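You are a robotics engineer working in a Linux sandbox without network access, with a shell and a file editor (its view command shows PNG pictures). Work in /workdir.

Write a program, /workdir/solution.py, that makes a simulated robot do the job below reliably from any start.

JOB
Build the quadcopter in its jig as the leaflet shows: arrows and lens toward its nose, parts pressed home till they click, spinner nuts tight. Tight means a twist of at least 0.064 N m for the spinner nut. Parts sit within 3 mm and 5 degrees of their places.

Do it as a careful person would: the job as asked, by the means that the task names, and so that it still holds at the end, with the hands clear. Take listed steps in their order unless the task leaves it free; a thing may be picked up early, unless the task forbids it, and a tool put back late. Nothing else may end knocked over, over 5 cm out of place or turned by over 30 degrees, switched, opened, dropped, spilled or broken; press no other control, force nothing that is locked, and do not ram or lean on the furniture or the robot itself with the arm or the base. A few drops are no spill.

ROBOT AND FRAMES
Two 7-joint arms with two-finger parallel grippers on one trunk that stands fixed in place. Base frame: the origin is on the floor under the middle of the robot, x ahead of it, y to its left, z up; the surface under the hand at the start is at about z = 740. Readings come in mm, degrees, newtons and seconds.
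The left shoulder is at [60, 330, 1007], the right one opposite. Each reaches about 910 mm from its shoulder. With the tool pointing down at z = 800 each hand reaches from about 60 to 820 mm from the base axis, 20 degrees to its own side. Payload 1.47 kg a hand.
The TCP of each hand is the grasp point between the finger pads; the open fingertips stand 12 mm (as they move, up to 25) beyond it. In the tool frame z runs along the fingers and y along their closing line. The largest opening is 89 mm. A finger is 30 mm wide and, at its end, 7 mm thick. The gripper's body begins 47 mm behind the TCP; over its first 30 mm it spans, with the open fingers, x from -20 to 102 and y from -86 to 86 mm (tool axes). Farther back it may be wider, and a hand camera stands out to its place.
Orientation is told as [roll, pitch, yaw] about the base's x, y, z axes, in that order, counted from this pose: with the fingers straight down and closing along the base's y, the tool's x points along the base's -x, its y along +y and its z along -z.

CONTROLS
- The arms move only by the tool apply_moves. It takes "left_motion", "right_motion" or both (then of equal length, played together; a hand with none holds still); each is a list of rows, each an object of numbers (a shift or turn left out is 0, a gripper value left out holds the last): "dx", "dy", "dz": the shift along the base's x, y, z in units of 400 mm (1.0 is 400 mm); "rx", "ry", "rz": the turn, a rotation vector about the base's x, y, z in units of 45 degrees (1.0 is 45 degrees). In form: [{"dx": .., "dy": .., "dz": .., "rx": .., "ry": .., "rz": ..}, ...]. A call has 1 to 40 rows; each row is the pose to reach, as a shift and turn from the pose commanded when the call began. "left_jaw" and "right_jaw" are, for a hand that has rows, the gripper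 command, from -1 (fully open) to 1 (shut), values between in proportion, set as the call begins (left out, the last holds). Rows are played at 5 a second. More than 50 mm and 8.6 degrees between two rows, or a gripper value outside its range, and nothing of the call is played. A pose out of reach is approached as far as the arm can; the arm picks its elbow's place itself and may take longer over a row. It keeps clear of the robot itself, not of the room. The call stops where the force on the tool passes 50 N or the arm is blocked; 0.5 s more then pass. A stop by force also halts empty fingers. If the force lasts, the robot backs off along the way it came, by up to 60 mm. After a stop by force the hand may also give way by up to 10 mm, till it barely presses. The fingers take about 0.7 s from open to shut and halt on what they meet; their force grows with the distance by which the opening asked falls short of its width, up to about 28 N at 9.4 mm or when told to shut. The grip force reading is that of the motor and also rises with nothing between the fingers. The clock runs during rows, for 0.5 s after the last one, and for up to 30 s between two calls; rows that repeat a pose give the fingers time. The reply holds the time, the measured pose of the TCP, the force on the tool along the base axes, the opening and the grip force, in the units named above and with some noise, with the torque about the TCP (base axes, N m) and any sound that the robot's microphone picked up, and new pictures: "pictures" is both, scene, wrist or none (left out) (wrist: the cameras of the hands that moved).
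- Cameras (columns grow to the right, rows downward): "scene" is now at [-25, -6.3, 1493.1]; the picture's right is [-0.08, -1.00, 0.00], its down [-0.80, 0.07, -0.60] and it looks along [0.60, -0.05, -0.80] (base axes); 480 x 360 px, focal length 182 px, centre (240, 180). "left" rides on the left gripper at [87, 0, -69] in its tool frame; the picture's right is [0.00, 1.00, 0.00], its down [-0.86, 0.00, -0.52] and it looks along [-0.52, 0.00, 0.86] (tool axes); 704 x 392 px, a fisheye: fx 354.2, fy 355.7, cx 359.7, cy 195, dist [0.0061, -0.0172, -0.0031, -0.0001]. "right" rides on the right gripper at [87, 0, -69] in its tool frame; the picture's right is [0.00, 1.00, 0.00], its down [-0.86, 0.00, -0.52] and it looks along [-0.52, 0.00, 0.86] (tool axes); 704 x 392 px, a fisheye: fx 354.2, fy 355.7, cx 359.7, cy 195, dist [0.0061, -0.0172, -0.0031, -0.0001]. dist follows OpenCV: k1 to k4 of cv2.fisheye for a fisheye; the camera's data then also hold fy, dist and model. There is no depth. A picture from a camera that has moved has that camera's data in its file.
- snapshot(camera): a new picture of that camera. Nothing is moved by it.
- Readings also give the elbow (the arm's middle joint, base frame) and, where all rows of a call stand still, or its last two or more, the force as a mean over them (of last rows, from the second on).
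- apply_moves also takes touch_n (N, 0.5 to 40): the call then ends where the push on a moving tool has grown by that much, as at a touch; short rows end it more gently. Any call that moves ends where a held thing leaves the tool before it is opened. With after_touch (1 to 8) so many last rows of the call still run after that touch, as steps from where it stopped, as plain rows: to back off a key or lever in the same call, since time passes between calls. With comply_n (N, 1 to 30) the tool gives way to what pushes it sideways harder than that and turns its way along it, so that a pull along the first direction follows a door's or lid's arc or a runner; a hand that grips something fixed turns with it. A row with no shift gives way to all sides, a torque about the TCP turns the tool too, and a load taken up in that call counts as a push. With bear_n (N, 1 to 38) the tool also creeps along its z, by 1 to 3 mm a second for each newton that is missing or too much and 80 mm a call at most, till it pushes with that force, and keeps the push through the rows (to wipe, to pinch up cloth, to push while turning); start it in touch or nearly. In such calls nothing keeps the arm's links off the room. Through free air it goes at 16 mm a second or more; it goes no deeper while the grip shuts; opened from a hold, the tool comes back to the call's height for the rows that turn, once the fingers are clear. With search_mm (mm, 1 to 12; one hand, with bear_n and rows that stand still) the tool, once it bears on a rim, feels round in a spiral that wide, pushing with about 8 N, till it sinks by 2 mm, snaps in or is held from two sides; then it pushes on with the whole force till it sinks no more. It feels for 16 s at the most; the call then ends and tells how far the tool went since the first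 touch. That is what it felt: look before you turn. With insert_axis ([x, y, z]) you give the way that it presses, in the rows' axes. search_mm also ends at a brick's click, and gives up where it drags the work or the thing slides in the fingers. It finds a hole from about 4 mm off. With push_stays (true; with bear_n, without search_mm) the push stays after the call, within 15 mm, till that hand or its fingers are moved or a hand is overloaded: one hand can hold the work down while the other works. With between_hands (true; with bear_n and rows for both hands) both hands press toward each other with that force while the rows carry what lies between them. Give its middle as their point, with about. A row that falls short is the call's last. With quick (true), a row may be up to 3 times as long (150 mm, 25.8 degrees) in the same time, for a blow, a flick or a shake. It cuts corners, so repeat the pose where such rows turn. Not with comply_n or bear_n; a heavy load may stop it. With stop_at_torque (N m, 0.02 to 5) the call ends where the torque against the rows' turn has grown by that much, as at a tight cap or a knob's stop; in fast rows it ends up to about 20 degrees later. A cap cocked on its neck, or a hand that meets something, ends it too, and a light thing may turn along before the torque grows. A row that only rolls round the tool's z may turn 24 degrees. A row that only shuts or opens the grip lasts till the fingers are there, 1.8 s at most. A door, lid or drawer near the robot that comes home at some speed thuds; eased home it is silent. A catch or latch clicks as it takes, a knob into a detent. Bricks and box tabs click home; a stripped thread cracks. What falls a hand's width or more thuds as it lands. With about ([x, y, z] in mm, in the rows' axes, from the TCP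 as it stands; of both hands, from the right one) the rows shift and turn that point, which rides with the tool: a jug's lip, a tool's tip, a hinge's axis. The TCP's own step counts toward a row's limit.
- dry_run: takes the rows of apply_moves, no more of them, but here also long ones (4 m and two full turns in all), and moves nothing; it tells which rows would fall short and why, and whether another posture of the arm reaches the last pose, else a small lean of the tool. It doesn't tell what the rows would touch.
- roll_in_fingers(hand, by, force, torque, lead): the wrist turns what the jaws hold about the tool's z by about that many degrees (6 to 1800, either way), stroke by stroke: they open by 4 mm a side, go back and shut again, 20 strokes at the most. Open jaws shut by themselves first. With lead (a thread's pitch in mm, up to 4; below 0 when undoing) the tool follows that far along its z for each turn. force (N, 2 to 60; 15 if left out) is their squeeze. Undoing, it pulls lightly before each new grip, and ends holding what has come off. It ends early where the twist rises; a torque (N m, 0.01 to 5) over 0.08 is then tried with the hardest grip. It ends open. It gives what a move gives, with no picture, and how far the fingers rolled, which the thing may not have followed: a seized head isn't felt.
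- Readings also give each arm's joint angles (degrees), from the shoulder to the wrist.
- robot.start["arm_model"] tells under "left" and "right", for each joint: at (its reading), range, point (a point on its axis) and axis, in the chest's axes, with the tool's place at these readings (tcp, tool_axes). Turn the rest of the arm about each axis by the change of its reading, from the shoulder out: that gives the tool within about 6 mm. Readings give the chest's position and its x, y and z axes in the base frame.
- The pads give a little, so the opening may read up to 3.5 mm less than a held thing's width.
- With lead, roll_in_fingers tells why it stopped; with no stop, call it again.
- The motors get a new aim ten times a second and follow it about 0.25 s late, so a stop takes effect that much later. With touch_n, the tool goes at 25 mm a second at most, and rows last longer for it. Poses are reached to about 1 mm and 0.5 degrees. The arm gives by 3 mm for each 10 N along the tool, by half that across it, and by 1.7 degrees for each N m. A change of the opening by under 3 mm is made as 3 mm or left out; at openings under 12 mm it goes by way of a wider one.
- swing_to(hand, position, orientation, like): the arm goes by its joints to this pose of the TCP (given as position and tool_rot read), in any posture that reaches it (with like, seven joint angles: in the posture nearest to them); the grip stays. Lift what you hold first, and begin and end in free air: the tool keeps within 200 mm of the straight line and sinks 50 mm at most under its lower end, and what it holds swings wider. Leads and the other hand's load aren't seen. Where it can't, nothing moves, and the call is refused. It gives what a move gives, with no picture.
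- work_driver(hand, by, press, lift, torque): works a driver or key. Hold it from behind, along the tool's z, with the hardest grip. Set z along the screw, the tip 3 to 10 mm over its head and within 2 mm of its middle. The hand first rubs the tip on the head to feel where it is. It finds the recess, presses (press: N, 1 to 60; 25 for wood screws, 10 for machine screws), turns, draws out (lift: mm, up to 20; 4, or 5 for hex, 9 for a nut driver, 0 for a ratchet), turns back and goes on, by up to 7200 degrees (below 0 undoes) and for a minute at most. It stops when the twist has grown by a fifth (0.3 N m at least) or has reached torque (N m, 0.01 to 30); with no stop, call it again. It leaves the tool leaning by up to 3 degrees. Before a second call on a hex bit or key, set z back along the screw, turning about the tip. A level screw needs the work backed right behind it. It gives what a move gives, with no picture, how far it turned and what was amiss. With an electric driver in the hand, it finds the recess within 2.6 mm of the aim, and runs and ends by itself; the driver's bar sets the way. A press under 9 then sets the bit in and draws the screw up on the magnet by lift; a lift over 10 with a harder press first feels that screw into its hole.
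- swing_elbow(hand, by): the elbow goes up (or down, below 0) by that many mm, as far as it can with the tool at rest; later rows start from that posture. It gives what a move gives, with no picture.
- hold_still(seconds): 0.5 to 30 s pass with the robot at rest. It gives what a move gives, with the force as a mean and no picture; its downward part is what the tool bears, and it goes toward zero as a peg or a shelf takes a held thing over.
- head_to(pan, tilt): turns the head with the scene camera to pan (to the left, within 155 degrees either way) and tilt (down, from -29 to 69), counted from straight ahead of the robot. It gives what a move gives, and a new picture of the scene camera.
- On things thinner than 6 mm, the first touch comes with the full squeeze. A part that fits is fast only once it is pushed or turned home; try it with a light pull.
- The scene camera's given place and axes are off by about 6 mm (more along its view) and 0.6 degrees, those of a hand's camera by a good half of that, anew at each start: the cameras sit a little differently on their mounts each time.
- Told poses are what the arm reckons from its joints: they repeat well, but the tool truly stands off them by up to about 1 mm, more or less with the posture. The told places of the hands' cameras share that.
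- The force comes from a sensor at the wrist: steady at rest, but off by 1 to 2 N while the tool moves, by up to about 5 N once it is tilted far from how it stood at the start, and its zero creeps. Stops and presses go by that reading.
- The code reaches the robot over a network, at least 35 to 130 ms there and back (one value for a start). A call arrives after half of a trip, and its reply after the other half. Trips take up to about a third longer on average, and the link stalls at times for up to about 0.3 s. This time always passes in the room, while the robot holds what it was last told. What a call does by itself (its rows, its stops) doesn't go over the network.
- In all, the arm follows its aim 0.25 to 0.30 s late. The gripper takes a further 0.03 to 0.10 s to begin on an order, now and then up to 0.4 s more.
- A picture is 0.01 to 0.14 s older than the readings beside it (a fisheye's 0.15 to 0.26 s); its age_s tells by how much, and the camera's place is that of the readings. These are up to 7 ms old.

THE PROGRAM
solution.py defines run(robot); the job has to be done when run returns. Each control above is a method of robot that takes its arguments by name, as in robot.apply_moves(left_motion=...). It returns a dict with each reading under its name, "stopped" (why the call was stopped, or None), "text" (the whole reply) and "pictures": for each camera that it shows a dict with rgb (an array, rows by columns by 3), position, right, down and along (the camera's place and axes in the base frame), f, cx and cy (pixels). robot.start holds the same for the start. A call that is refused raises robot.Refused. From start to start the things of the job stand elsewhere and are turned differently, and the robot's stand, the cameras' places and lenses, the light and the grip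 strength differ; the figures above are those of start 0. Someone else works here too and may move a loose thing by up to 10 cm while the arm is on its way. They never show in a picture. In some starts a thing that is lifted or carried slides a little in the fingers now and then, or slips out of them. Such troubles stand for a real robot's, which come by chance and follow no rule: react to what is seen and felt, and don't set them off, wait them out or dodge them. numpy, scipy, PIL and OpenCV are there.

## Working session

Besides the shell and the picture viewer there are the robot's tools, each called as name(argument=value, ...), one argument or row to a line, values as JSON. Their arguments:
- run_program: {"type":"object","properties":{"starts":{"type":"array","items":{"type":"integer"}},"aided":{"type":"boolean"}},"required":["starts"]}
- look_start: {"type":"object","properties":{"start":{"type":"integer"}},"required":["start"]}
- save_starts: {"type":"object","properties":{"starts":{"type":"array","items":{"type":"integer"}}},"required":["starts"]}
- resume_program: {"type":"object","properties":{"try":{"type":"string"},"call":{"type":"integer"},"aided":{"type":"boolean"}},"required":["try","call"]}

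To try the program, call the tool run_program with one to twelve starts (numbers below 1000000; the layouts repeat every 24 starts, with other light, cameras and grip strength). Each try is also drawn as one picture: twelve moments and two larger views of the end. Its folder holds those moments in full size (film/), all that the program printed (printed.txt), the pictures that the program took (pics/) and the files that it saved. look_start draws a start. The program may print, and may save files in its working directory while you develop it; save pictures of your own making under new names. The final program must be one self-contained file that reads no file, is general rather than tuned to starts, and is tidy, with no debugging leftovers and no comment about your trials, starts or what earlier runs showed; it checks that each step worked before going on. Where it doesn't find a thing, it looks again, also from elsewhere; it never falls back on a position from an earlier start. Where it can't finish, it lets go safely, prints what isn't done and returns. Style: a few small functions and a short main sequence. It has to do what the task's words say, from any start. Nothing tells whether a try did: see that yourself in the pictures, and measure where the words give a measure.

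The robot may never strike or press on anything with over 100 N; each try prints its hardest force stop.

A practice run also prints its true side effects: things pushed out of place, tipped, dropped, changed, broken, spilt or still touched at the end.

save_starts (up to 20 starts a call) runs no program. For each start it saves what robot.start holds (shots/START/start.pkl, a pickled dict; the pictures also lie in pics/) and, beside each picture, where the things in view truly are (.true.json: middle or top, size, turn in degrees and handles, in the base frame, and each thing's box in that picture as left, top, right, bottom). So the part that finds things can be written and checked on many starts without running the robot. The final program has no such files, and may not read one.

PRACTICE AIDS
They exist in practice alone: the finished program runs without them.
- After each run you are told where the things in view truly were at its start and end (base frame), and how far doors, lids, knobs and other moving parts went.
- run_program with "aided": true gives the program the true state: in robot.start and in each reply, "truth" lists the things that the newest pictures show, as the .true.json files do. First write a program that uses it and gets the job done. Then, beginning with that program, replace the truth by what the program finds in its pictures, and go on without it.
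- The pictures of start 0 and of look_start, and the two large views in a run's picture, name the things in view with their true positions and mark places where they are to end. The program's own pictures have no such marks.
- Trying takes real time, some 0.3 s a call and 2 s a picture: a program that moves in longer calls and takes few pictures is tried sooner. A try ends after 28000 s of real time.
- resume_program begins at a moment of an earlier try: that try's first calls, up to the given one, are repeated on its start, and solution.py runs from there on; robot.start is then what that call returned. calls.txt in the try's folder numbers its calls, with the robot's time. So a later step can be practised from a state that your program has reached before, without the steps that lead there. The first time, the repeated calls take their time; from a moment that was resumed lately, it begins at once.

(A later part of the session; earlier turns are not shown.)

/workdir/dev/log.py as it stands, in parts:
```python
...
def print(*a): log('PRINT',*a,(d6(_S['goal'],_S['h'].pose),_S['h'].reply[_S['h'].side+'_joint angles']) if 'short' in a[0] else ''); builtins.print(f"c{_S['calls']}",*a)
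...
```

run_program(
  starts=[200,203,205,210,214,217],
  aided=true,
)

```text
start 200: the program ran to its end; ended at 4177 s after 2070 calls; force stops 1, the hardest at 50 N; side effects: none; picture: runs/055_start200/film.png
truly, at the start (base frame, mm): green propeller middle [590.0, -186.0, 750.0], turned -90.0 degrees; pink propeller middle [651.0, -174.0, 750.0], turned -97.0 degrees; green propeller middle [604.0, -207.0, 753.0], turned -80.0 degrees; pink propeller middle [733.0, -184.0, 750.0], turned -120.0 degrees; speed controller middle [426.0, 240.0, 744.0], turned 53.0 degrees; brushless motor middle [530.0, -314.0, 752.0], turned 118.0 degrees; spinner nut middle [547.0, -73.0, 748.0], turned 130.0 degrees; brushless motor middle [790.0, -46.0, 752.0], turned -176.0 degrees; spinner nut middle [756.0, -295.0, 748.0], turned -161.0 degrees; brushless motor middle [495.0, -25.0, 752.0], turned -164.0 degrees; spinner nut middle [484.0, -95.0, 748.0], turned 44.0 degrees; brushless motor middle [772.0, -384.0, 752.0], turned -98.0 degrees; spinner nut middle [835.0, -389.0, 748.0], turned 19.0 degrees; flight controller middle [765.0, 212.0, 744.0], turned 162.0 degrees; nose camera middle [728.0, 279.0, 750.0], turned 99.0 degrees; radio receiver middle [789.0, 73.0, 749.0], turned 14.0 degrees
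truly, at the end (base frame, mm): green propeller middle [599.0, 94.0, 792.0], turned -140.0 degrees; pink propeller middle [731.0, 94.0, 792.0], turned 139.0 degrees; green propeller middle [730.0, -54.0, 792.0], turned -117.0 degrees; pink propeller middle [599.0, -54.0, 792.0], turned 140.0 degrees; brushless motor middle [599.0, 94.0, 786.0], turned 100.0 degrees; spinner nut middle [599.0, -54.0, 806.0], turned 12.0 degrees; brushless motor middle [731.0, -54.0, 786.0], turned -70.0 degrees; spinner nut middle [628.0, -53.0, 758.0], turned 88.0 degrees; brushless motor middle [599.0, -54.0, 786.0], turned 3.0 degrees; spinner nut middle [599.0, 94.0, 806.0], turned 133.0 degrees; brushless motor middle [731.0, 94.0, 786.0], turned -108.0 degrees; spinner nut middle [731.0, 94.0, 806.0], turned -103.0 degrees; nose camera middle [611.0, 20.0, 779.0], turned -90.0 degrees; top deck middle [676.0, 20.0, 799.0], turned -90.0 degrees; drone battery middle [659.0, 20.0, 809.0], turned 90.0 degrees; navigation puck middle [707.0, 20.0, 806.0], turned -5.0 degrees
c147 Trying the motor again: it does not lie where it was expected.
c188 Trying the motor again: it slipped out of the fingers.
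c376 Trying the speed controller again: it slipped out of the fingers.
c404 Trying the speed controller again: it has slid in the fingers.
c552 Trying the deck again: it slipped out of the fingers.
c642 Trying the deck again: it did not go into its seat.
c684 Trying the deck again: it did not go into its seat.
c723 Trying the deck again: it did not go into its seat.
c741 Trying the deck again: it slipped out of the fingers.
c797 Trying the puck again: it slipped out of the fingers.
c874 Trying the antenna again: it slipped out of the fingers.
c954 Trying the battery again: it slipped out of the fingers.
c1021 Trying the green propeller again: it slipped out of the fingers.
c1144 Trying the green propeller again: it slipped out of the fingers.
c1567 Trying the nut again: it slipped out of the fingers.
c1676 Trying the nut again: it does not lie where it was expected.
c1701 Trying the nut again: the fingers did not get hold of it.
c1823 Trying the nut again: it does not lie where it was expected.
c1942 Trying the nut again: it does not lie where it was expected.
c1942 GIVE UP the nut could not be fitted
c2071 Not fitted: 1 x nut.

start 203: the program ran to its end; ended at 3049 s after 1590 calls; force stops 0; side effects: none; picture: runs/055_start203/film.png
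truly, at the start (base frame, mm): green propeller middle [510.0, -185.0, 760.0], turned -94.0 degrees; pink propeller middle [628.0, -185.0, 753.0], turned -79.0 degrees; green propeller middle [550.0, -191.0, 750.0], turned -84.0 degrees; pink propeller middle [669.0, -165.0, 750.0], turned -74.0 degrees; speed controller middle [535.0, 284.0, 744.0], turned 173.0 degrees; brushless motor middle [583.0, -317.0, 752.0], turned -89.0 degrees; spinner nut middle [652.0, -331.0, 748.0], turned 45.0 degrees; brushless motor middle [645.0, -394.0, 752.0], turned 119.0 degrees; spinner nut middle [633.0, -280.0, 748.0], turned -138.0 degrees; brushless motor middle [738.0, -349.0, 752.0], turned -17.0 degrees; spinner nut middle [486.0, 78.0, 748.0], turned -110.0 degrees; brushless motor middle [895.0, -278.0, 752.0], turned 173.0 degrees; spinner nut middle [452.0, -89.0, 748.0], turned 6.0 degrees; flight controller middle [653.0, 288.0, 744.0], turned -106.0 degrees; nose camera middle [736.0, 117.0, 750.0], turned -11.0 degrees; radio receiver middle [735.0, 202.0, 749.0], turned 141.0 degrees
truly, at the end (base frame, mm): green propeller middle [680.0, -54.0, 792.0], turned -140.0 degrees; pink propeller middle [548.0, -54.0, 792.0], turned 138.0 degrees; green propeller middle [549.0, 94.0, 792.0], turned 40.0 degrees; pink propeller middle [681.0, 94.0, 792.0], turned 138.0 degrees; speed controller middle [615.0, 20.0, 775.0], turned -90.0 degrees; brushless motor middle [549.0, -54.0, 786.0], turned -176.0 degrees; spinner nut middle [681.0, 94.0, 806.0], turned 64.0 degrees; brushless motor middle [549.0, 94.0, 786.0], turned -130.0 degrees; spinner nut middle [681.0, -54.0, 806.0], turned 102.0 degrees; brushless motor middle [681.0, 94.0, 786.0], turned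 -130.0 degrees; spinner nut middle [549.0, 94.0, 806.0], turned 66.0 degrees; brushless motor middle [681.0, -54.0, 786.0], turned -123.0 degrees; spinner nut middle [549.0, -54.0, 806.0], turned 180.0 degrees; flight controller middle [615.0, 20.0, 783.0], turned -90.0 degrees; nose camera middle [561.0, 20.0, 779.0], turned -90.0 degrees; top deck middle [626.0, 20.0, 799.0], turned -90.0 degrees
c122 Trying the motor again: it slipped out of the fingers.
c348 Trying the motor again: it slipped out of the fingers.
c396 Trying the speed controller again: it slipped out of the fingers.
c474 Trying the flight controller again: it slipped out of the fingers.
c536 Trying the receiver again: it slipped out of the fingers.
c591 Trying the camera again: it slipped out of the fingers.
c648 Trying the deck again: it has slid in the fingers.
c771 Trying the battery again: it slipped out of the fingers.
c1088 Trying the nut again: it has shifted.
c1409 Trying the nut again: it slipped out of the fingers.
c1422 Trying the nut again: it does not lie where it was expected.
c1437 Trying the nut again: it does not lie where it was expected.
c1592 The quadcopter is built.

start 205: the program ran to its end; ended at 2844 s after 1583 calls; force stops 0; side effects: none; picture: runs/055_start205/film.png
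truly, at the start (base frame, mm): green propeller middle [519.0, -195.0, 750.0], turned -113.0 degrees; pink propeller middle [592.0, -187.0, 750.0], turned -92.0 degrees; green propeller middle [549.0, -178.0, 750.0], turned -98.0 degrees; pink propeller middle [683.0, -195.0, 750.0], turned -88.0 degrees; speed controller middle [746.0, 157.0, 744.0], turned -147.0 degrees; brushless motor middle [337.0, -65.0, 752.0], turned 122.0 degrees; spinner nut middle [618.0, -329.0, 748.0], turned -34.0 degrees; brushless motor middle [402.0, -333.0, 752.0], turned 91.0 degrees; spinner nut middle [443.0, -160.0, 748.0], turned 1.0 degrees; brushless motor middle [759.0, -118.0, 752.0], turned 122.0 degrees; spinner nut middle [448.0, -26.0, 748.0], turned -81.0 degrees; brushless motor middle [650.0, -111.0, 752.0], turned -149.0 degrees; spinner nut middle [392.0, -256.0, 748.0], turned -61.0 degrees; flight controller middle [395.0, 219.0, 744.0], turned 127.0 degrees; nose camera middle [440.0, 148.0, 750.0], turned 107.0 degrees; radio receiver middle [460.0, 71.0, 749.0], turned -87.0 degrees
truly, at the end (base frame, mm): green propeller middle [548.0, 94.0, 792.0], turned -121.0 degrees; pink propeller middle [548.0, -54.0, 792.0], turned -41.0 degrees; green propeller middle [680.0, -54.0, 792.0], turned -139.0 degrees; pink propeller middle [680.0, 95.0, 792.0], turned -43.0 degrees; speed controller middle [614.0, 20.0, 775.0], turned -90.0 degrees; brushless motor middle [549.0, -54.0, 786.0], turned -101.0 degrees; spinner nut middle [681.0, 94.0, 806.0], turned -95.0 degrees; brushless motor middle [549.0, 94.0, 786.0], turned 175.0 degrees; spinner nut middle [681.0, -54.0, 806.0], turned 176.0 degrees; brushless motor middle [681.0, 94.0, 786.0], turned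 173.0 degrees; spinner nut middle [549.0, -54.0, 806.0], turned 124.0 degrees; brushless motor middle [681.0, -54.0, 786.0], turned -80.0 degrees; spinner nut middle [549.0, 94.0, 806.0], turned 140.0 degrees; flight controller middle [615.0, 20.0, 783.0], turned -90.0 degrees; nose camera middle [561.0, 20.0, 779.0], turned -90.0 degrees; top deck middle [626.0, 20.0, 799.0], turned -90.0 degrees
c108 Trying the motor again: it slipped out of the fingers.
c239 Trying the motor again: it slipped out of the fingers.
c339 Trying the speed controller again: the fingers did not get hold of it.
c422 Trying the receiver again: it slipped out of the fingers.
c432 Trying the receiver again: no way to grip it was found.
c565 Trying the puck again: it slipped out of the fingers.
c673 Trying the battery again: it slipped out of the fingers.
c764 Trying the pink propeller again: it slipped out of the fingers.
c922 Trying the pink propeller again: it slipped out of the fingers.
c1276 Trying the nut again: it slipped out of the fingers.
c1445 Trying the nut again: it slipped out of the fingers.
c1585 The quadcopter is built.

start 210: the program ran to its end; ended at 2187 s after 922 calls; force stops 0; side effects: none; picture: runs/055_start210/film.png
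truly, at the start (base frame, mm): green propeller middle [522.0, -144.0, 750.0], turned -90.0 degrees; pink propeller middle [597.0, -147.0, 750.0], turned -88.0 degrees; green propeller middle [560.0, -135.0, 760.0], turned -88.0 degrees; pink propeller middle [695.0, -111.0, 750.0], turned -88.0 degrees; speed controller middle [606.0, -64.0, 744.0], turned 25.0 degrees; brushless motor middle [685.0, -296.0, 752.0], turned 168.0 degrees; spinner nut middle [770.0, -217.0, 748.0], turned -88.0 degrees; brushless motor middle [477.0, 14.0, 752.0], turned 11.0 degrees; spinner nut middle [875.0, -206.0, 748.0], turned 45.0 degrees; brushless motor middle [584.0, -241.0, 752.0], turned -52.0 degrees; spinner nut middle [635.0, -265.0, 748.0], turned -10.0 degrees; brushless motor middle [809.0, -264.0, 752.0], turned 94.0 degrees; spinner nut middle [645.0, -359.0, 748.0], turned -105.0 degrees; flight controller middle [461.0, 159.0, 744.0], turned -122.0 degrees; nose camera middle [665.0, 247.0, 750.0], turned -34.0 degrees; radio receiver middle [792.0, 297.0, 749.0], turned 81.0 degrees
truly, at the end (base frame, mm): green propeller middle [522.0, -144.0, 750.0], turned -90.0 degrees; pink propeller middle [597.0, -147.0, 750.0], turned -88.0 degrees; green propeller middle [560.0, -135.0, 760.0], turned -88.0 degrees; speed controller middle [615.0, 70.0, 775.0], turned -90.0 degrees; brushless motor middle [549.0, -4.0, 786.0], turned -65.0 degrees; spinner nut middle [635.0, -265.0, 748.0], turned -10.0 degrees; spinner nut middle [645.0, -359.0, 748.0], turned -105.0 degrees; flight controller middle [615.0, 70.0, 783.0], turned -90.0 degrees; nose camera middle [561.0, 70.0, 779.0], turned -89.0 degrees; top deck middle [566.0, 240.0, 755.0], turned -90.0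 degrees; drone battery middle [331.0, 155.0, 751.0], turned 53.0 degrees; video antenna middle [509.0, -253.0, 747.0], turned -82.0 degrees; round cell middle [510.0, 475.0, 754.0], turned -90.0 degrees; round cell middle [563.0, 475.0, 754.0], turned 90.0 degrees; transmitter case middle [584.0, 650.0, 760.0], turned -90.0 degrees; trim wheel middle [627.0, 510.0, 748.0], turned -90.0 degrees
c100 Trying the motor again: it slipped out of the fingers.
c248 Trying the motor again: it does not lie where it was expected.
c313 Trying the speed controller again: it slipped out of the fingers.
c404 Trying the receiver again: it slipped out of the fingers.
c481 Trying the camera again: it slipped out of the fingers.
c570 Trying the camera again: it does not lie where it was expected.
c582 Trying the camera again: no way to grip it was found.
c676 Trying the camera again: no clear way was found for the left hand.
c921 Trying the camera again: no clear way was found for the left hand.
c924 Not fitted: 1 x camera, 1 x deck, 1 x puck, 1 x antenna, 1 x battery, 2 x pink propeller, 2 x green propeller, 4 x nut.

start 214: the program ran to its end; ended at 3846 s after 1949 calls; force stops 0; side effects: none; picture: runs/055_start214/film.png
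truly, at the start (base frame, mm): green propeller middle [525.0, -124.0, 750.0], turned -91.0 degrees; pink propeller middle [597.0, -126.0, 750.0], turned -91.0 degrees; green propeller middle [560.0, -135.0, 760.0], turned -88.0 degrees; pink propeller middle [692.0, -147.0, 750.0], turned -68.0 degrees; speed controller middle [454.0, 87.0, 744.0], turned 51.0 degrees; brushless motor middle [484.0, -4.0, 752.0], turned -81.0 degrees; spinner nut middle [428.0, -80.0, 748.0], turned -7.0 degrees; brushless motor middle [508.0, -328.0, 752.0], turned -82.0 degrees; spinner nut middle [807.0, -226.0, 748.0], turned 104.0 degrees; brushless motor middle [676.0, -285.0, 752.0], turned -69.0 degrees; spinner nut middle [748.0, 55.0, 748.0], turned 29.0 degrees; brushless motor middle [482.0, -265.0, 752.0], turned 1.0 degrees; spinner nut middle [397.0, -119.0, 748.0], turned -2.0 degrees; flight controller middle [559.0, 317.0, 744.0], turned -93.0 degrees; nose camera middle [687.0, 216.0, 750.0], turned 134.0 degrees; radio receiver middle [390.0, 312.0, 749.0], turned 150.0 degrees
truly, at the end (base frame, mm): green propeller middle [549.0, 145.0, 792.0], turned 55.0 degrees; pink propeller middle [549.0, -3.0, 792.0], turned 138.0 degrees; green propeller middle [680.0, -3.0, 792.0], turned -139.0 degrees; pink propeller middle [681.0, 144.0, 792.0], turned -41.0 degrees; speed controller middle [614.0, 71.0, 775.0], turned -90.0 degrees; brushless motor middle [549.0, -3.0, 786.0], turned 117.0 degrees; spinner nut middle [549.0, 145.0, 806.0], turned -18.0 degrees; brushless motor middle [681.0, 144.0, 786.0], turned -128.0 degrees; spinner nut middle [681.0, -4.0, 806.0], turned -50.0 degrees; brushless motor middle [681.0, -4.0, 786.0], turned 113.0 degrees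; spinner nut middle [199.0, 219.0, 750.0], turned 155.0 degrees; brushless motor middle [549.0, 145.0, 786.0], turned -112.0 degrees; spinner nut middle [549.0, -3.0, 806.0], turned -146.0 degrees; flight controller middle [615.0, 70.0, 783.0], turned -90.0 degrees; nose camera middle [561.0, 70.0, 779.0], turned -90.0 degrees; radio receiver middle [664.0, 70.0, 777.0], turned 90.0 degrees
c250 Trying the motor again: it slipped out of the fingers.
c386 Trying the flight controller again: it slipped out of the fingers.
c445 Trying the receiver again: it slipped out of the fingers.
c547 Trying the receiver again: it has shifted.
c613 Trying the camera again: it slipped out of the fingers.
c676 Trying the deck again: it slipped out of the fingers.
c720 Trying the deck again: it did not go into its seat.
c750 Trying the deck again: it did not go into its seat.
c758 Trying the deck again: it does not lie where it was expected.
c854 Trying the antenna again: it slipped out of the fingers.
c936 Trying the battery again: it slipped out of the fingers.
c1031 Trying the battery again: it slipped out of the fingers.
c1108 Trying the green propeller again: it slipped out of the fingers.
c1271 Trying the pink propeller again: it does not lie where it was expected.
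c1309 Trying the nut again: it has shifted.
c1351 Trying the nut again: it slipped out of the fingers.
c1743 Trying the nut again: it does not lie where it was expected.
c1946 GIVE UP the nut was not found
c1951 Not fitted: 1 x nut.

start 217: the program ran to its end; ended at 2988 s after 1538 calls; force stops 0; side effects: none; picture: runs/055_start217/film.png
truly, at the start (base frame, mm): green propeller middle [579.0, -243.0, 753.0], turned -102.0 degrees; pink propeller middle [686.0, -240.0, 750.0], turned -105.0 degrees; green propeller middle [632.0, -215.0, 750.0], turned -91.0 degrees; pink propeller middle [710.0, -235.0, 760.0], turned -85.0 degrees; speed controller middle [691.0, 248.0, 744.0], turned -160.0 degrees; brushless motor middle [452.0, -98.0, 752.0], turned 166.0 degrees; spinner nut middle [479.0, -322.0, 748.0], turned -116.0 degrees; brushless motor middle [768.0, -407.0, 752.0], turned -64.0 degrees; spinner nut middle [487.0, -185.0, 748.0], turned -100.0 degrees; brushless motor middle [766.0, -157.0, 752.0], turned -141.0 degrees; spinner nut middle [787.0, -335.0, 748.0], turned -20.0 degrees; brushless motor middle [705.0, -390.0, 752.0], turned 1.0 degrees; spinner nut middle [751.0, -283.0, 748.0], turned -80.0 degrees; flight controller middle [412.0, 143.0, 744.0], turned 38.0 degrees; nose camera middle [740.0, 131.0, 750.0], turned -131.0 degrees; radio receiver middle [593.0, 260.0, 749.0], turned -70.0 degrees
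truly, at the end (base frame, mm): green propeller middle [731.0, -103.0, 792.0], turned -138.0 degrees; pink propeller middle [731.0, 44.0, 792.0], turned -42.0 degrees; green propeller middle [599.0, 44.0, 792.0], turned -138.0 degrees; pink propeller middle [599.0, -104.0, 792.0], turned 138.0 degrees; brushless motor middle [599.0, -104.0, 786.0], turned -159.0 degrees; spinner nut middle [599.0, 44.0, 806.0], turned 67.0 degrees; brushless motor middle [599.0, 44.0, 786.0], turned -101.0 degrees; spinner nut middle [599.0, -104.0, 806.0], turned 178.0 degrees; brushless motor middle [731.0, -104.0, 786.0], turned -149.0 degrees; spinner nut middle [731.0, 44.0, 806.0], turned 146.0 degrees; brushless motor middle [731.0, 44.0, 786.0], turned -33.0 degrees; spinner nut middle [731.0, -104.0, 806.0], turned -41.0 degrees; nose camera middle [611.0, -30.0, 779.0], turned -90.0 degrees; top deck middle [676.0, -30.0, 799.0], turned -90.0 degrees; drone battery middle [659.0, -30.0, 809.0], turned -90.0 degrees; navigation puck middle [707.0, -30.0, 806.0], turned -74.0 degrees
c125 Trying the motor again: it does not lie where it was expected.
c145 Trying the motor again: it slipped out of the fingers.
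c307 Trying the motor again: it slipped out of the fingers.
c337 Trying the motor again: it slipped out of the fingers.
c430 Trying the flight controller again: it slipped out of the fingers.
c508 Trying the receiver again: it slipped out of the fingers.
c597 Trying the camera again: it slipped out of the fingers.
c706 Trying the deck again: it slipped out of the fingers.
c1026 Trying the nut again: it slipped out of the fingers.
c1540 The quadcopter is built.
```

```bash
cd /workdir; dev/lg 055_start210 470 930 190 | grep -v "feel False\|frame \[" | head -70
```

```text
c470] sight [0.2 -0.2 0 0 0 0.2] 0.50 camera@[665 245.6 750.4] tilt0 truth[665 247 750] yaw-34.0 tilt0
c473] close True 18.8 [664.5 244.6 771.6] F[0.1 -0.7 0.1] w19.0
c477] DROP camera [53.5 -0.1 55.6]
c481] PRINT Trying the camera again: it slipped out of the fingers 
c491] examine False camera@[555.5 54.7 759.4] tilt90 0.29 truth[561 70 779] yaw-89.0 tilt18
c491] examine False camera@[548.8 138.3 760.4] tilt180 0.25 truth[561 70 779] yaw-89.0 tilt18
c491] examine False camera@[556.3 54.6 759.4] tilt90 0.28 truth[561 70 779] yaw-89.0 tilt18
c491] examine False camera@[555.6 54.7 759.4] tilt90 0.29 truth[561 70 779] yaw-89.0 tilt18
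c491] examine False camera@[619.7 66.6 778.5] tilt108 0.22 truth[561 70 779] yaw-89.0 tilt18
c535] examine False camera@[560.4 70.2 782.9] tilt117 0.27 truth[561 70 779] yaw-89.0 tilt18
c535] examine False camera@[567.6 73.7 791.1] tilt128 0.25 truth[561 70 779] yaw-89.0 tilt18
c541] examine False camera@[804.5 451.7 750.4] tilt0 0.28 truth[561 70 779] yaw-89.0 tilt18
c541] examine False camera@[560.2 69.8 780.9] tilt102 0.31 truth[561 70 779] yaw-89.0 tilt18
c549] examine False camera@[805.2 91.6 749.4] tilt90 0.15 truth[561 70 779] yaw-89.0 tilt18
c564] examine False camera@[563.2 82 770.5] tilt81 0.27 truth[561 70 779] yaw-89.0 tilt18
c564] examine False camera@[667.1 82.7 765.4] tilt134 0.35 truth[561 70 779] yaw-89.0 tilt18
c564] examine False camera@[667.4 82 766.3] tilt97 0.33 truth[561 70 779] yaw-89.0 tilt18
c564] examine False camera@[562 81.6 769.1] tilt85 0.29 truth[561 70 779] yaw-89.0 tilt18
c564] examine True camera@[724.1 579.5 749.4] tilt90 0.43 truth[561 70 779] yaw-89.0 tilt18
c564] INSTALL camera@[724.1 579.5 749.4] tilt90 seat [50 0 28] call 562
c564] move set_down camera@[724.1 579.5 749.4] tilt90 left lean 10>10 w27 cost1.9 end [450 329.6 749.4] tilt90 tip [4 -4.9 11.6]
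c570] PRINT Trying the camera again: it does not lie where it was expected 
c577] examine False camera@[803 566.4 749.4] tilt90 0.31 truth[561 70 779] yaw-89.0 tilt18
c580] examine False camera@[600.2 564.8 750.4] tilt180 0.38 truth[561 70 779] yaw-89.0 tilt18
c582] examine True camera@[575.7 566 750.4] tilt180 0.45 truth[561 70 779] yaw-89.0 tilt18
c582] examine False camera@[714.2 579.6 749.4] tilt90 0.32 truth[561 70 779] yaw-89.0 tilt18
c582] examine False camera@[714.2 579.3 749.4] tilt90 0.32 truth[561 70 779] yaw-89.0 tilt18
c582] INSTALL camera@[575.7 566 750.4] tilt180 seat [50 0 28] call 580
c582] PRINT Trying the camera again: no way to grip it was found 
c594] examine False camera@[542.7 568.3 749.4] tilt90 0.33 truth[561 70 779] yaw-89.0 tilt18
c604] examine False camera@[553.7 580.2 750.4] tilt0 0.25 truth[561 70 779] yaw-89.0 tilt18
c609] examine False camera@[627.4 569.7 749.4] tilt90 0.35 truth[561 70 779] yaw-89.0 tilt18
c609] examine False camera@[553.7 580.2 750.4] tilt0 0.25 truth[561 70 779] yaw-89.0 tilt18
c611] examine False camera@[714.5 579.4 749.4] tilt90 0.33 truth[561 70 779] yaw-89.0 tilt18
c652] examine False camera@[529.3 599.7 749.4] tilt90 0.37 truth[561 70 779] yaw-89.0 tilt18
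c652] examine False camera@[564.6 583.5 750.4] tilt180 0.23 truth[561 70 779] yaw-89.0 tilt18
c656] examine False camera@[615.4 568 749.4] tilt90 0.25 truth[561 70 779] yaw-89.0 tilt18
c656] examine False camera@[564.1 570.3 749.4] tilt90 0.29 truth[561 70 779] yaw-89.0 tilt18
c656] examine False camera@[720.4 626.5 750.4] tilt180 0.29 truth[561 70 779] yaw-89.0 tilt18
c676] examine False camera@[528.8 568.3 749.4] tilt90 0.37 truth[561 70 779] yaw-89.0 tilt18
c676] examine False camera@[563.1 568.9 749.4] tilt90 0.25 truth[561 70 779] yaw-89.0 tilt18
c676] examine False camera@[626.4 569.4 750.4] tilt180 0.25 truth[561 70 779] yaw-89.0 tilt18
c676] examine False camera@[575.9 564.3 750.4] tilt180 0.24 truth[561 70 779] yaw-89.0 tilt18
c676] examine False camera@[715.6 577.7 749.4] tilt90 0.32 truth[561 70 779] yaw-89.0 tilt18
c676] PRINT Trying the camera again: no clear way was found for the left hand 
c693] examine False camera@[552.9 564.6 749.4] tilt90 0.28 truth[561 70 779] yaw-89.0 tilt18
c703] examine False camera@[554 579.9 750.4] tilt0 0.27 truth[561 70 779] yaw-89.0 tilt18
c708] examine False camera@[627.7 569.5 750.4] tilt180 0.36 truth[561 70 779] yaw-89.0 tilt18
c708] examine False camera@[551.3 579.7 750.4] tilt0 0.27 truth[561 70 779] yaw-89.0 tilt18
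c710] examine False camera@[714.6 579.4 749.4] tilt90 0.33 truth[561 70 779] yaw-89.0 tilt18
c751] examine False camera@[529.4 599.6 749.4] tilt90 0.36 truth[561 70 779] yaw-89.0 tilt18
c751] examine False camera@[564.9 583.2 750.4] tilt180 0.22 truth[561 70 779] yaw-89.0 tilt18
c761] examine False camera@[639.2 562.3 750.4] tilt180 0.28 truth[561 70 779] yaw-89.0 tilt18
c761] examine False camera@[546.3 562.4 750.4] tilt180 0.32 truth[561 70 779] yaw-89.0 tilt18
c766] examine False camera@[725.5 611.6 749.4] tilt90 0.27 truth[561 70 779] yaw-89.0 tilt18
c783] examine False camera@[557.2 605.8 750.4] tilt180 0.26 truth[561 70 779] yaw-89.0 tilt18
c783] examine False camera@[645.5 565.2 749.4] tilt90 0.26 truth[561 70 779] yaw-89.0 tilt18
c783] examine False camera@[725.4 610.1 749.4] tilt90 0.27 truth[561 70 779] yaw-89.0 tilt18
c783] examine False camera@[539.4 561.3 749.4] tilt90 0.28 truth[561 70 779] yaw-89.0 tilt18
c789] examine False camera@[807.2 447.4 750.4] tilt0 0.27 truth[561 70 779] yaw-89.0 tilt18
c830] examine False camera@[552 600.2 749.4] tilt90 0.28 truth[561 70 779] yaw-89.0 tilt18
c835] examine False camera@[604.8 565.4 750.4] tilt180 0.26 truth[561 70 779] yaw-89.0 tilt18
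c840] examine False camera@[527.1 624.6 750.4] tilt180 0.34 truth[561 70 779] yaw-89.0 tilt18
c840] examine False camera@[552 569.1 749.4] tilt90 0.30 truth[561 70 779] yaw-89.0 tilt18
c840] examine False camera@[724.9 609.4 749.4] tilt90 0.28 truth[561 70 779] yaw-89.0 tilt18
c857] examine False camera@[542.1 566.9 750.4] tilt0 0.30 truth[561 70 779] yaw-89.0 tilt18
c857] examine False camera@[545.1 568.4 750.4] tilt0 0.31 truth[561 70 779] yaw-89.0 tilt18
c861] examine False camera@[641.5 568.8 749.4] tilt90 0.28 truth[561 70 779] yaw-89.0 tilt18
c861] examine False camera@[549.2 569 749.4] tilt90 0.29 truth[561 70 779] yaw-89.0 tilt18
c861] examine False camera@[608.3 564.8 750.4] tilt0 0.22 truth[561 70 779] yaw-89.0 tilt18
```

```bash
cd /workdir; dev/lg 055_start200 1560 1945 170 | grep -v "feel False\|frame \[" | head -60; echo; dev/lg 055_start214 1335 1400 170 | grep -v "feel False\|frame \[" | head -30; grep -n -B4 -A3 "STOP.*force\|50 N" runs/055_start200/log.txt | cut -c1-220 | head -30
```

```text
c1563] DROP nut [-52 78.1 109.3]
c1567] PRINT Trying the nut again: it slipped out of the fingers 
c1577] examine True nut@[626.3 -48.5 757.8] tilt90 0.65 truth[626 -49 758] yaw15.0 tilt90
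c1577] INSTALL nut@[626.3 -48.5 757.8] tilt90 seat [-66 74 59.5] call 1575
c1577] PUSH nut@[626.3 -48.5 757.8] tilt90 right [633.6 -46.4 792.3] [-0.1 0.2 -1 ] [43.3 -25 0 ]
c1598] examine True nut@[626.6 -48.4 757.8] tilt90 0.68 truth[626 -49 758] yaw15.0 tilt90
c1598] INSTALL nut@[626.6 -48.4 757.8] tilt90 seat [-66 74 59.5] call 1596
c1598] PUSH nut@[626.6 -48.4 757.8] tilt90 right [637.2 -49.6 791.1] [-0.1 0.2 -1 ] [25 -43.3 0 ]
c1618] examine False nut@[599.9 -44.2 825.6] tilt101 0.13 truth[628 -53 758] yaw88.0 tilt123
c1618] examine False nut@[617.8 -56.4 814.2] tilt152 0.17 truth[628 -53 758] yaw88.0 tilt123
c1618] examine False nut@[589.9 -46 803.9] tilt148 0.08 truth[628 -53 758] yaw88.0 tilt123
c1620] examine False nut@[662.3 -67.4 745.5] tilt124 0.17 truth[628 -53 758] yaw88.0 tilt123
c1620] examine False nut@[665.9 -64.8 745.1] tilt97 0.13 truth[628 -53 758] yaw88.0 tilt123
c1659] examine True nut@[580.1 350.2 749.5] tilt180 0.45 truth[599 94 806] yaw133.0 tilt0
c1670] examine False nut@[627.4 -53 758.3] tilt125 0.36 truth[628 -53 758] yaw88.0 tilt123
c1670] INSTALL nut@[580.1 350.2 749.5] tilt180 seat [-66 74 59.5] call 1668
c1670] move set_down nut@[580.1 350.2 749.5] tilt180 left lean 20>20 w16 cost1.8 end [410 20 758.8] tilt180 tip [-2.4 0 12.6]
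c1676] PRINT Trying the nut again: it does not lie where it was expected 
c1685] examine True nut@[634.4 353.9 749.5] tilt180 0.46 truth[599 94 806] yaw133.0 tilt0
c1685] examine False nut@[579.4 350 749.5] tilt180 0.30 truth[599 94 806] yaw133.0 tilt0
c1685] examine False nut@[543.4 348.9 747.8] tilt90 0.01 truth[599 94 806] yaw133.0 tilt0
c1685] examine False nut@[555.7 352.6 747.8] tilt90 0.00 truth[599 94 806] yaw133.0 tilt0
c1690] examine False nut@[542.3 437.8 749.5] tilt0 0.00 truth[599 94 806] yaw133.0 tilt0
c1690] INSTALL nut@[634.4 353.9 749.5] tilt180 seat [-66 74 59.5] call 1688
c1690] move set_down nut@[634.4 353.9 749.5] tilt180 left lean 10>10 w16 cost1.6 end [410 20 758.8] tilt180 tip [-1.6 0 14.9]
c1696] sight [-2 0.8 0 0 0 -3.3] 0.42 nut@[632.4 354.8 749.5] tilt180 truth[599 94 806] yaw133.0 tilt0
c1699] close False 15.6 [635.5 354.1 768.8] F[0.1 -0.5 0.1] w20.4
c1699] withdraw; from aim [-4.9 0.3 -29.6]
c1701] PRINT Trying the nut again: the fingers did not get hold of it 
c1711] examine False nut@[637 356.2 749.5] tilt180 0.30 truth[599 94 806] yaw133.0 tilt0
c1711] examine False nut@[553.4 365.3 749.5] tilt0 0.00 truth[599 94 806] yaw133.0 tilt0
c1716] examine False nut@[545.6 448.9 749.5] tilt180 0.28 truth[599 94 806] yaw133.0 tilt0
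c1716] examine False nut@[637.1 356.2 749.5] tilt180 0.26 truth[599 94 806] yaw133.0 tilt0
c1755] examine False nut@[579.8 350.4 749.5] tilt180 0.39 truth[599 94 806] yaw133.0 tilt0
c1759] examine False nut@[635.9 351.6 749.5] tilt180 0.31 truth[599 94 806] yaw133.0 tilt0
c1776] examine False nut@[636.5 356.9 749.5] tilt180 0.35 truth[599 94 806] yaw133.0 tilt0
c1776] examine False nut@[635.9 351.6 749.5] tilt180 0.31 truth[599 94 806] yaw133.0 tilt0
c1815] examine False nut@[579.8 350 749.5] tilt180 0.40 truth[599 94 806] yaw133.0 tilt0
c1820] examine False nut@[637.1 353.7 749.5] tilt180 0.38 truth[599 94 806] yaw133.0 tilt0
c1820] examine True nut@[637.2 353.7 749.5] tilt180 0.40 truth[599 94 806] yaw133.0 tilt0
c1820] INSTALL nut@[637.2 353.7 749.5] tilt180 seat [-66 74 59.5] call 1818
c1820] move set_down nut@[637.2 353.7 749.5] tilt180 left lean 10>10 w16 cost1.7 end [410 20 758.8] tilt180 tip [-1.6 0 14.9]
c1823] PRINT Trying the nut again: it does not lie where it was expected 
c1832] examine False nut@[633.3 351.4 749.5] tilt180 0.32 truth[599 94 806] yaw133.0 tilt0
c1834] examine False nut@[562.9 386.4 749.5] tilt180 0.12 truth[599 94 806] yaw133.0 tilt0
c1834] examine False nut@[609.9 422 749.5] tilt0 0.00 truth[599 94 806] yaw133.0 tilt0
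c1834] examine False nut@[669.3 356.5 747.8] tilt90 0.02 truth[599 94 806] yaw133.0 tilt0
c1873] examine False nut@[580 350.2 749.5] tilt180 0.40 truth[599 94 806] yaw133.0 tilt0
c1878] examine False nut@[635.9 351.9 749.5] tilt180 0.31 truth[599 94 806] yaw133.0 tilt0
c1878] examine False nut@[636.6 353.1 749.5] tilt180 0.33 truth[599 94 806] yaw133.0 tilt0
c1895] examine False nut@[636.6 353.1 749.5] tilt180 0.33 truth[599 94 806] yaw133.0 tilt0
c1934] examine True nut@[579.7 350.4 749.5] tilt180 0.47 truth[599 94 806] yaw133.0 tilt0
c1939] examine False nut@[636.4 353.6 749.5] tilt180 0.35 truth[599 94 806] yaw133.0 tilt0
c1939] examine False nut@[635.5 351.8 749.5] tilt180 0.35 truth[599 94 806] yaw133.0 tilt0
c1939] INSTALL nut@[579.7 350.4 749.5] tilt180 seat [-66 74 59.5] call 1937
c1939] move set_down nut@[579.7 350.4 749.5] tilt180 left lean 20>20 w16 cost1.8 end [410 20 758.8] tilt180 tip [-2.4 0 12.6]
c1942] PRINT Trying the nut again: it does not lie where it was expected 
c1942] PRINT GIVE UP the nut could not be fitted 
c1942] INSTALL nut@[835.4 -389 747.8] tilt90 seat [-66 -74 59.5] call 1940
c1942] move set_down nut@[835.4 -389 747.8] tilt90 right lean 20>20 w16 cost3.2 end [407.1 -15 747.8] tilt90 tip [2 0 12.1]

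c1337] sight [0 0.5 0 0 0 -1.4] 0.87 nut@[429.5 119 749.3] tilt0 truth[430 118 750] yaw-54.0 tilt0
c1343] close True 15.6 [429 119.4 766.7] F[-0.1 -2.1 0.5] w15.5
c1347] DROP nut [77 -72.5 110 ]
c1351] PRINT Trying the nut again: it slipped out of the fingers 
c1368] examine True nut@[421.9 -85.6 751.4] tilt70 0.47 truth[426 -89 748] yaw-99.0 tilt87
c1376] examine False nut@[541.6 147.9 759.5] tilt180 0.15 truth[426 -89 748] yaw-99.0 tilt87
c1376] examine False nut@[531.9 126.3 801.2] tilt137 0.15 truth[426 -89 748] yaw-99.0 tilt87
c1376] examine False nut@[540.7 147.9 759.5] tilt180 0.14 truth[426 -89 748] yaw-99.0 tilt87
c1378] examine False nut@[530.6 227.8 743.3] tilt138 0.32 truth[426 -89 748] yaw-99.0 tilt87
c1378] INSTALL nut@[421.9 -85.6 751.4] tilt70 seat [66 -74 59.5] call 1376
c1378] move set_down nut@[396.3 -121 747.8] tilt90 left lean 10>66 w16 cost4.6 end [409.3 58.8 741.9] tilt14 tip [-3.9 0 16.5]
c1383] sight [-0.5 2.3 0 0 0 -0.9] 0.89 nut@[395.7 -118.8 747.8] tilt90 truth[397 -119 748] yaw-2.0 tilt90
c1389] close True 15.6 [408 -119.6 768.7] F[-0.1 0.4 0 ] w15.5
c1396] feel True [401.6 45 767.5] F[-0.4 0.9 0.6] w15.5
c1397] withdraw; from aim [-10.9 164.4 -30.9]
c1399] set True nut@[408.4 57.7 749.3] tilt0 0.58 rival 0.58 truth[410 58 750] yaw-120.0 tilt0
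c1399] INSTALL nut@[421.9 -85.6 751.4] tilt70 seat [66 -74 59.5] call 1397
c1399] PUSH nut@[421.9 -85.6 751.4] tilt70 left [417.1 -59.3 781.9] [0.2 0.2 -1 ] [0 -50 0]
282-[1517s c706]   in hand [ 0.3 -0.   0.2  0.  -0.5 -0.1] 0.58 rival 0.50 [677.6  20.1 818.2] truth[702.  21. 818.] yaw-90.0 tilt0
283-[1517s c706]   frame [-0.1  0.4  0.1  0.  -0.   0.1]
284-[1523s c711]   feel True [682.1  20.7 825. ] F[ 0.3 -0.5  0. ] w50.0
285-[1535s c713]   press ([12], np.float64(-0.3)) {'search_mm': 4} False (12, np.float64(6.9)) [685.2  13.1 824.7] F[-0.5 -0.5  2.5] w50.0
286:[1545s c720]   STOP left the force on the tool passed its limit at 50 N (the readings [381.3 200.7 770.4] [ 0.5 -0.8  2.1] 32.8
287-[1545s c720]   feel True [381.3 200.7 770.4] F[ 0.5 -0.8  2.1] w32.8
288-[1547s c721]   withdraw; from aim [-300.1  180.   -59.9]
289-[1550s c723]   set False deck@[375.8 200.7 745.6] tilt0 0.24 rival 0.79 truth[401. 198. 745.] yaw-89.0 tilt0
```

```bash
cd /workdir; dev/lg 055_start214 1399 1950 150 | grep -v "feel False\|frame \[\|heard\|wring\|press\|withdraw\|close True" | head -60; cat dev/q11.py
```

```text
c1399] set True nut@[408.4 57.7 749.3] tilt0 0.58 rival 0.58 truth[410 58 750] yaw-120.0 tilt0
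c1399] INSTALL nut@[421.9 -85.6 751.4] tilt70 seat [66 -74 59.5] call 1397
c1399] PUSH nut@[421.9 -85.6 751.4] tilt70 left [417.1 -59.3 781.9] [0.2 0.2 -1 ] [0 -50 0]
c1423] examine True nut@[427.2 -101.4 747.8] tilt90 0.82 truth[428 -102 748] yaw-75.0 tilt87
c1423] INSTALL nut@[427.2 -101.4 747.8] tilt90 seat [66 -74 59.5] call 1421
c1423] move set_down nut@[427.2 -101.4 747.8] tilt90 right lean 10>10 w19 cost1.8 end [364.2 -20 747.8] tilt90 tip [4.1 -5.8 9.5]
c1427] sight [-0.1 -0.1 0 0 0 2.7] 0.99 nut@[427 -101.1 747.8] tilt90 truth[428 -102 748] yaw-75.0 tilt87
c1438] feel True [374.1 -20.3 767.6] F[0.2 -1.5 1.1] w18.8
c1441] set True nut@[372.8 -19.4 747.8] tilt90 0.93 rival 0.94 truth[374 -20 748] yaw-82.0 tilt87
c1441] INSTALL nut@[372.8 -19.4 747.8] tilt90 seat [66 -74 59.5] call 1439
c1441] move set_down nut@[372.8 -19.4 747.8] tilt90 left lean 10>66 w16 cost4.0 end [448.7 -0.5 741.9] tilt14 tip [-3.9 0 16.5]
c1447] sight [0 -0.3 0 0 0 1.1] 0.86 nut@[372.9 -19.5 747.8] tilt90 truth[374 -20 748] yaw-82.0 tilt87
c1460] feel True [434.5 -5.9 767.9] F[-0.4 0.6 0.4] w15.3
c1463] set True nut@[446.2 -0.2 749.3] tilt0 0.63 rival 0.62 truth[448 0 750] yaw5.0 tilt0
c1463] INSTALL nut@[446.2 -0.2 749.3] tilt0 seat [66 -74 59.5] call 1461
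c1463] move fit nut@[446.2 -0.2 749.3] tilt0 left lean 0>0 w16 cost0.7 end [548 144.8 799.5] tilt0 tip [0 0 1]
c1469] sight [0.4 0.3 0 0 0 -6 ] 0.84 nut@[446.6 0.1 749.3] tilt0 truth[448 0 750] yaw5.0 tilt0
c1544] INSTALL nut@[408.4 57.7 749.3] tilt0 seat [66 74 59.5] call 1542
c1544] move fit nut@[408.4 57.7 749.3] tilt0 right lean 0>0 w16 cost0.6 end [548.2 -3.2 799.5] tilt0 tip [0 0 1]
c1550] sight [0.1 0.7 0 0 0 4.9] 0.71 nut@[408.5 58.4 749.3] tilt0 truth[410 58 750] yaw-120.0 tilt0
c1621] INSTALL nut@[806.6 -224.1 747.8] tilt90 seat [-66 74 59.5] call 1619
c1621] move set_down nut@[806.6 -224.1 747.8] tilt90 right lean 10>0 w16 cost2.0 end [491 -265.7 747.8] tilt90 tip [3 0 6]
c1624] sight [0.2 -0.6 0 0 0 -6.7] 0.68 nut@[807.9 -224.5 747.8] tilt90 truth[807 -226 748] yaw104.0 tilt90
c1635] feel True [490 -260.3 770.2] F[-0.1 -1.8 0.4] w15.3
c1638] set True nut@[488.8 -256.9 747.8] tilt90 0.84 rival 0.84 truth[489 -258 748] yaw10.0 tilt90
c1638] INSTALL nut@[488.8 -256.9 747.8] tilt90 seat [-66 74 59.5] call 1636
c1638] move set_down nut@[488.8 -256.9 747.8] tilt90 right lean 60>16 w16 cost4.5 end [411.4 -160 741.9] tilt14 tip [-6.9 0 2 ]
c1643] sight [0.2 0.2 0 0 0 0.4] 0.73 nut@[488.9 -256.7 747.8] tilt90 truth[489 -258 748] yaw10.0 tilt90
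c1653] feel True [425.6 -160.4 770.6] F[-0.1 -2 0.5] w15.3
c1656] set True nut@[411.8 -160.7 749.3] tilt0 0.72 rival 0.70 truth[412 -161 750] yaw11.0 tilt0
c1656] INSTALL nut@[411.8 -160.7 749.3] tilt0 seat [-66 74 59.5] call 1654
c1656] move fit nut@[411.8 -160.7 749.3] tilt0 left lean 5>5 w16 cost0.8 end [680.2 -3 799.5] tilt0 tip [-0.3 0 2 ]
c1662] sight [-0.3 -0.2 0 0 0 -4.3] 0.80 nut@[411.5 -160.9 749.3] tilt0 truth[412 -161 750] yaw11.0 tilt0
c1677] feel True [678.6 -0.3 830.9] F[-0.1 0 0.6] w15.3
c1678] STOP left it sank and bears again, or is held from two sides; the comm [679.1 -2.6 825.8] [-0.4 0.3 1.4] 15.3
c1735] INSTALL nut@[426.9 -80.5 747.8] tilt90 seat [-66 -74 59.5] call 1733
c1735] move set_down nut@[426.9 -80.5 747.8] tilt90 right lean 60>16 w16 cost4.6 end [409.8 -18.6 741.9] tilt14 tip [-6.9 0 2 ]
c1743] PRINT Trying the nut again: it does not lie where it was expected 
c1946] PRINT GIVE UP the nut was not found 
import re,glob,sys,numpy as np
for f in sorted(sum([glob.glob(f'runs/{r}_*/log.txt') for r in sys.argv[1:]],[])):
    L=open(f).read().split('\n'); fr=([l for l in L if '] frame [' in l] or ['frame [640 0'])[-1].split('frame [')[1].split()[:2]; fr=np.array(fr,float)
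    for i,l in enumerate(L):
        if 'PRINT' in l and ('slipped out' in l or 'left the tool' in l or 'slid' in l):
            mv=[x for x in L[:i] if ' move ' in x][-1]; cl=[x for x in L[:i] if ' close ' in x][-1]; st=[x for x in L[max(0,i-4):i] if 'STOP' in x]
            ex=[x for x in L[i:i+12] if 'examine True' in x or 'INSTALL' in x]
            g=lambda s,k=0:(lambda v:(v-np.r_[fr,740]).round().astype(int))(np.array(re.findall(r'\[\s*(-?\d+\.\d*)\s+(-?\d+\.\d*)\s+(-?\d+\.\d*)\s*\]',s)[k],float))
            c=lambda s:int(re.search(r' c(\d+)\]',s)[1])
            print(f[5:16],c(l),re.search(r'move (\w+) ([a-z ]+)@',mv).group(1,2),'slid' if 'slid' in l else '','from',g(mv),'to',g(mv,1),'+calls',c(l)-c(cl),'stop',g(st[0]) if st else '-','found',g(ex[0]) if ex else None,re.search(r'tilt\d+',ex[0])[0] if ex else '', c(ex[0])-c(l) if ex else '')
```

```bash
cd /workdir; python dev/q11.py 042 043 044 045 046 047 048 2>&1 | grep -v slid | cut -c1-170; rm -f v/a.png; python - <<'E'
import cv2,glob
f=sorted(glob.glob('/workdir/runs/055_start214/film/*')); print(f[-4:])
E
```

```text
042_start37 314 ('set_down', 'speed controller')  from [130 137   4] to [-145  260    0] +calls 2 stop [126 135  52] found [132 137   4] tilt0 9
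042_start37 717 ('set_down', 'pink propeller')  from [ -23 -207   10] to [-125 -360    0] +calls 3 stop [ -24 -237   82] found [ -39 -212    9] tilt179 9
042_start37 866 ('set_down', 'green propeller')  from [ -66 -198   10] to [-125 -360    0] +calls 2 stop - found [ -66 -202   11] tilt88 10
044_start61 234 ('set_down', 'motor')  from [-213 -354   12] to [-246  -96    4] +calls 4 stop [-229 -210   61] found [-237 -180   18] tilt0 13
044_start65 863 ('fit', 'nut')  from [-176 -106    9] to [-66 -74  61] +calls 4 stop [-125 -106  104] found [ -58 -107   11] tilt47 13
044_start66 1047 ('fit', 'nut')  from [-209  -64    9] to [66 74 59] +calls 24 stop [65 73 88] found [104  93   8] tilt90 10
044_start69 896 ('fit', 'nut')  from [-205 -120   16] to [ 66 -74  60] +calls 28 stop [ 66 -74  88] found [ 75 -32  21] tilt32 14
045_start75 255 ('fit', 'motor')  from [-223 -216   18] to [ 66 -74  29] +calls 3 stop [-132 -202   72] found [-191 -221   12] tilt90 13
045_start76 223 ('set_down', 'motor')  from [ 247 -310   12] to [-208 -149   12] +calls 4 stop [ -22 -172   73] found [ -88 -109   12] tilt90 9
046_start81 673 ('set_down', 'deck')  from [-22 139  12] to [-264  101    8] +calls 5 stop - found [-139   55   11] tilt4 11
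046_start81 861 ('set_down', 'pink propeller')  from [  68 -187   10] to [-204    0    0] +calls 3 stop [  73 -164   82] found [ 101 -176   10] tilt1 9
046_start82 668 ('fit', 'pink propeller')  from [-209   15    4] to [66 74 48] +calls 3 stop [-164    1  120] found [-148  -16    7] tilt90 10
046_start95 953 ('set_down', 'nut')  from [-206  -93    8] to [-206  -90    2] +calls 4 stop [-223  -86   65] found [-165  -33    8] tilt90 14
046_start97 698 ('set_down', 'nut')  from [-178 -156    8] to [-213 -151    2] +calls 5 stop [-201 -150   62] found [-142 -200    8] tilt90 11
048_start12 86 ('set_down', 'motor')  from [ 102 -127   12] to [-296   -8    3] +calls 5 stop [-304    6   58] found [-333   66   18] tilt0 12
048_start12 161 ('fit', 'motor')  from [-256  -70   18] to [-66 -74  28] +calls 3 stop [-154  -89   82] found [-154  -89   18] tilt0 13
048_start12 928 ('set_down', 'nut')  from [-186 -292    8] to [-254    8    2] +calls 4 stop [-182 -279   72] found [-220 -380   10] tilt0 14
048_start12 505 ('set_down', 'pink propeller')  from [ -18 -211   10] to [-215 -100    0] +calls 4 stop [-121 -148   70] found [ -77 -167   11] tilt15 9
048_start12 632 ('set_down', 'pink propeller')  from [-213  -76    6] to [-257   58    5] +calls 3 stop [-134   22   75] found [-141    3    4] tilt1 13
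048_start12 805 ('set_down', 'nut')  from [-124 -292    8] to [-195  -99    2] +calls 4 stop [-137 -205   66] found [-148 -222    8] tilt90 10
048_start14 472 ('fit', 'battery')  from [-188  158   11] to [-6  0 58] +calls 3 stop [-150  142   92] found [-136  145   11] tilt0 10
['/workdir/runs/055_start214/film/08_2069s.png', '/workdir/runs/055_start214/film/09_2545s.png', '/workdir/runs/055_start214/film/10_3474s.png', '/workdir/runs/055_start214/film/11_3846s.png']
```

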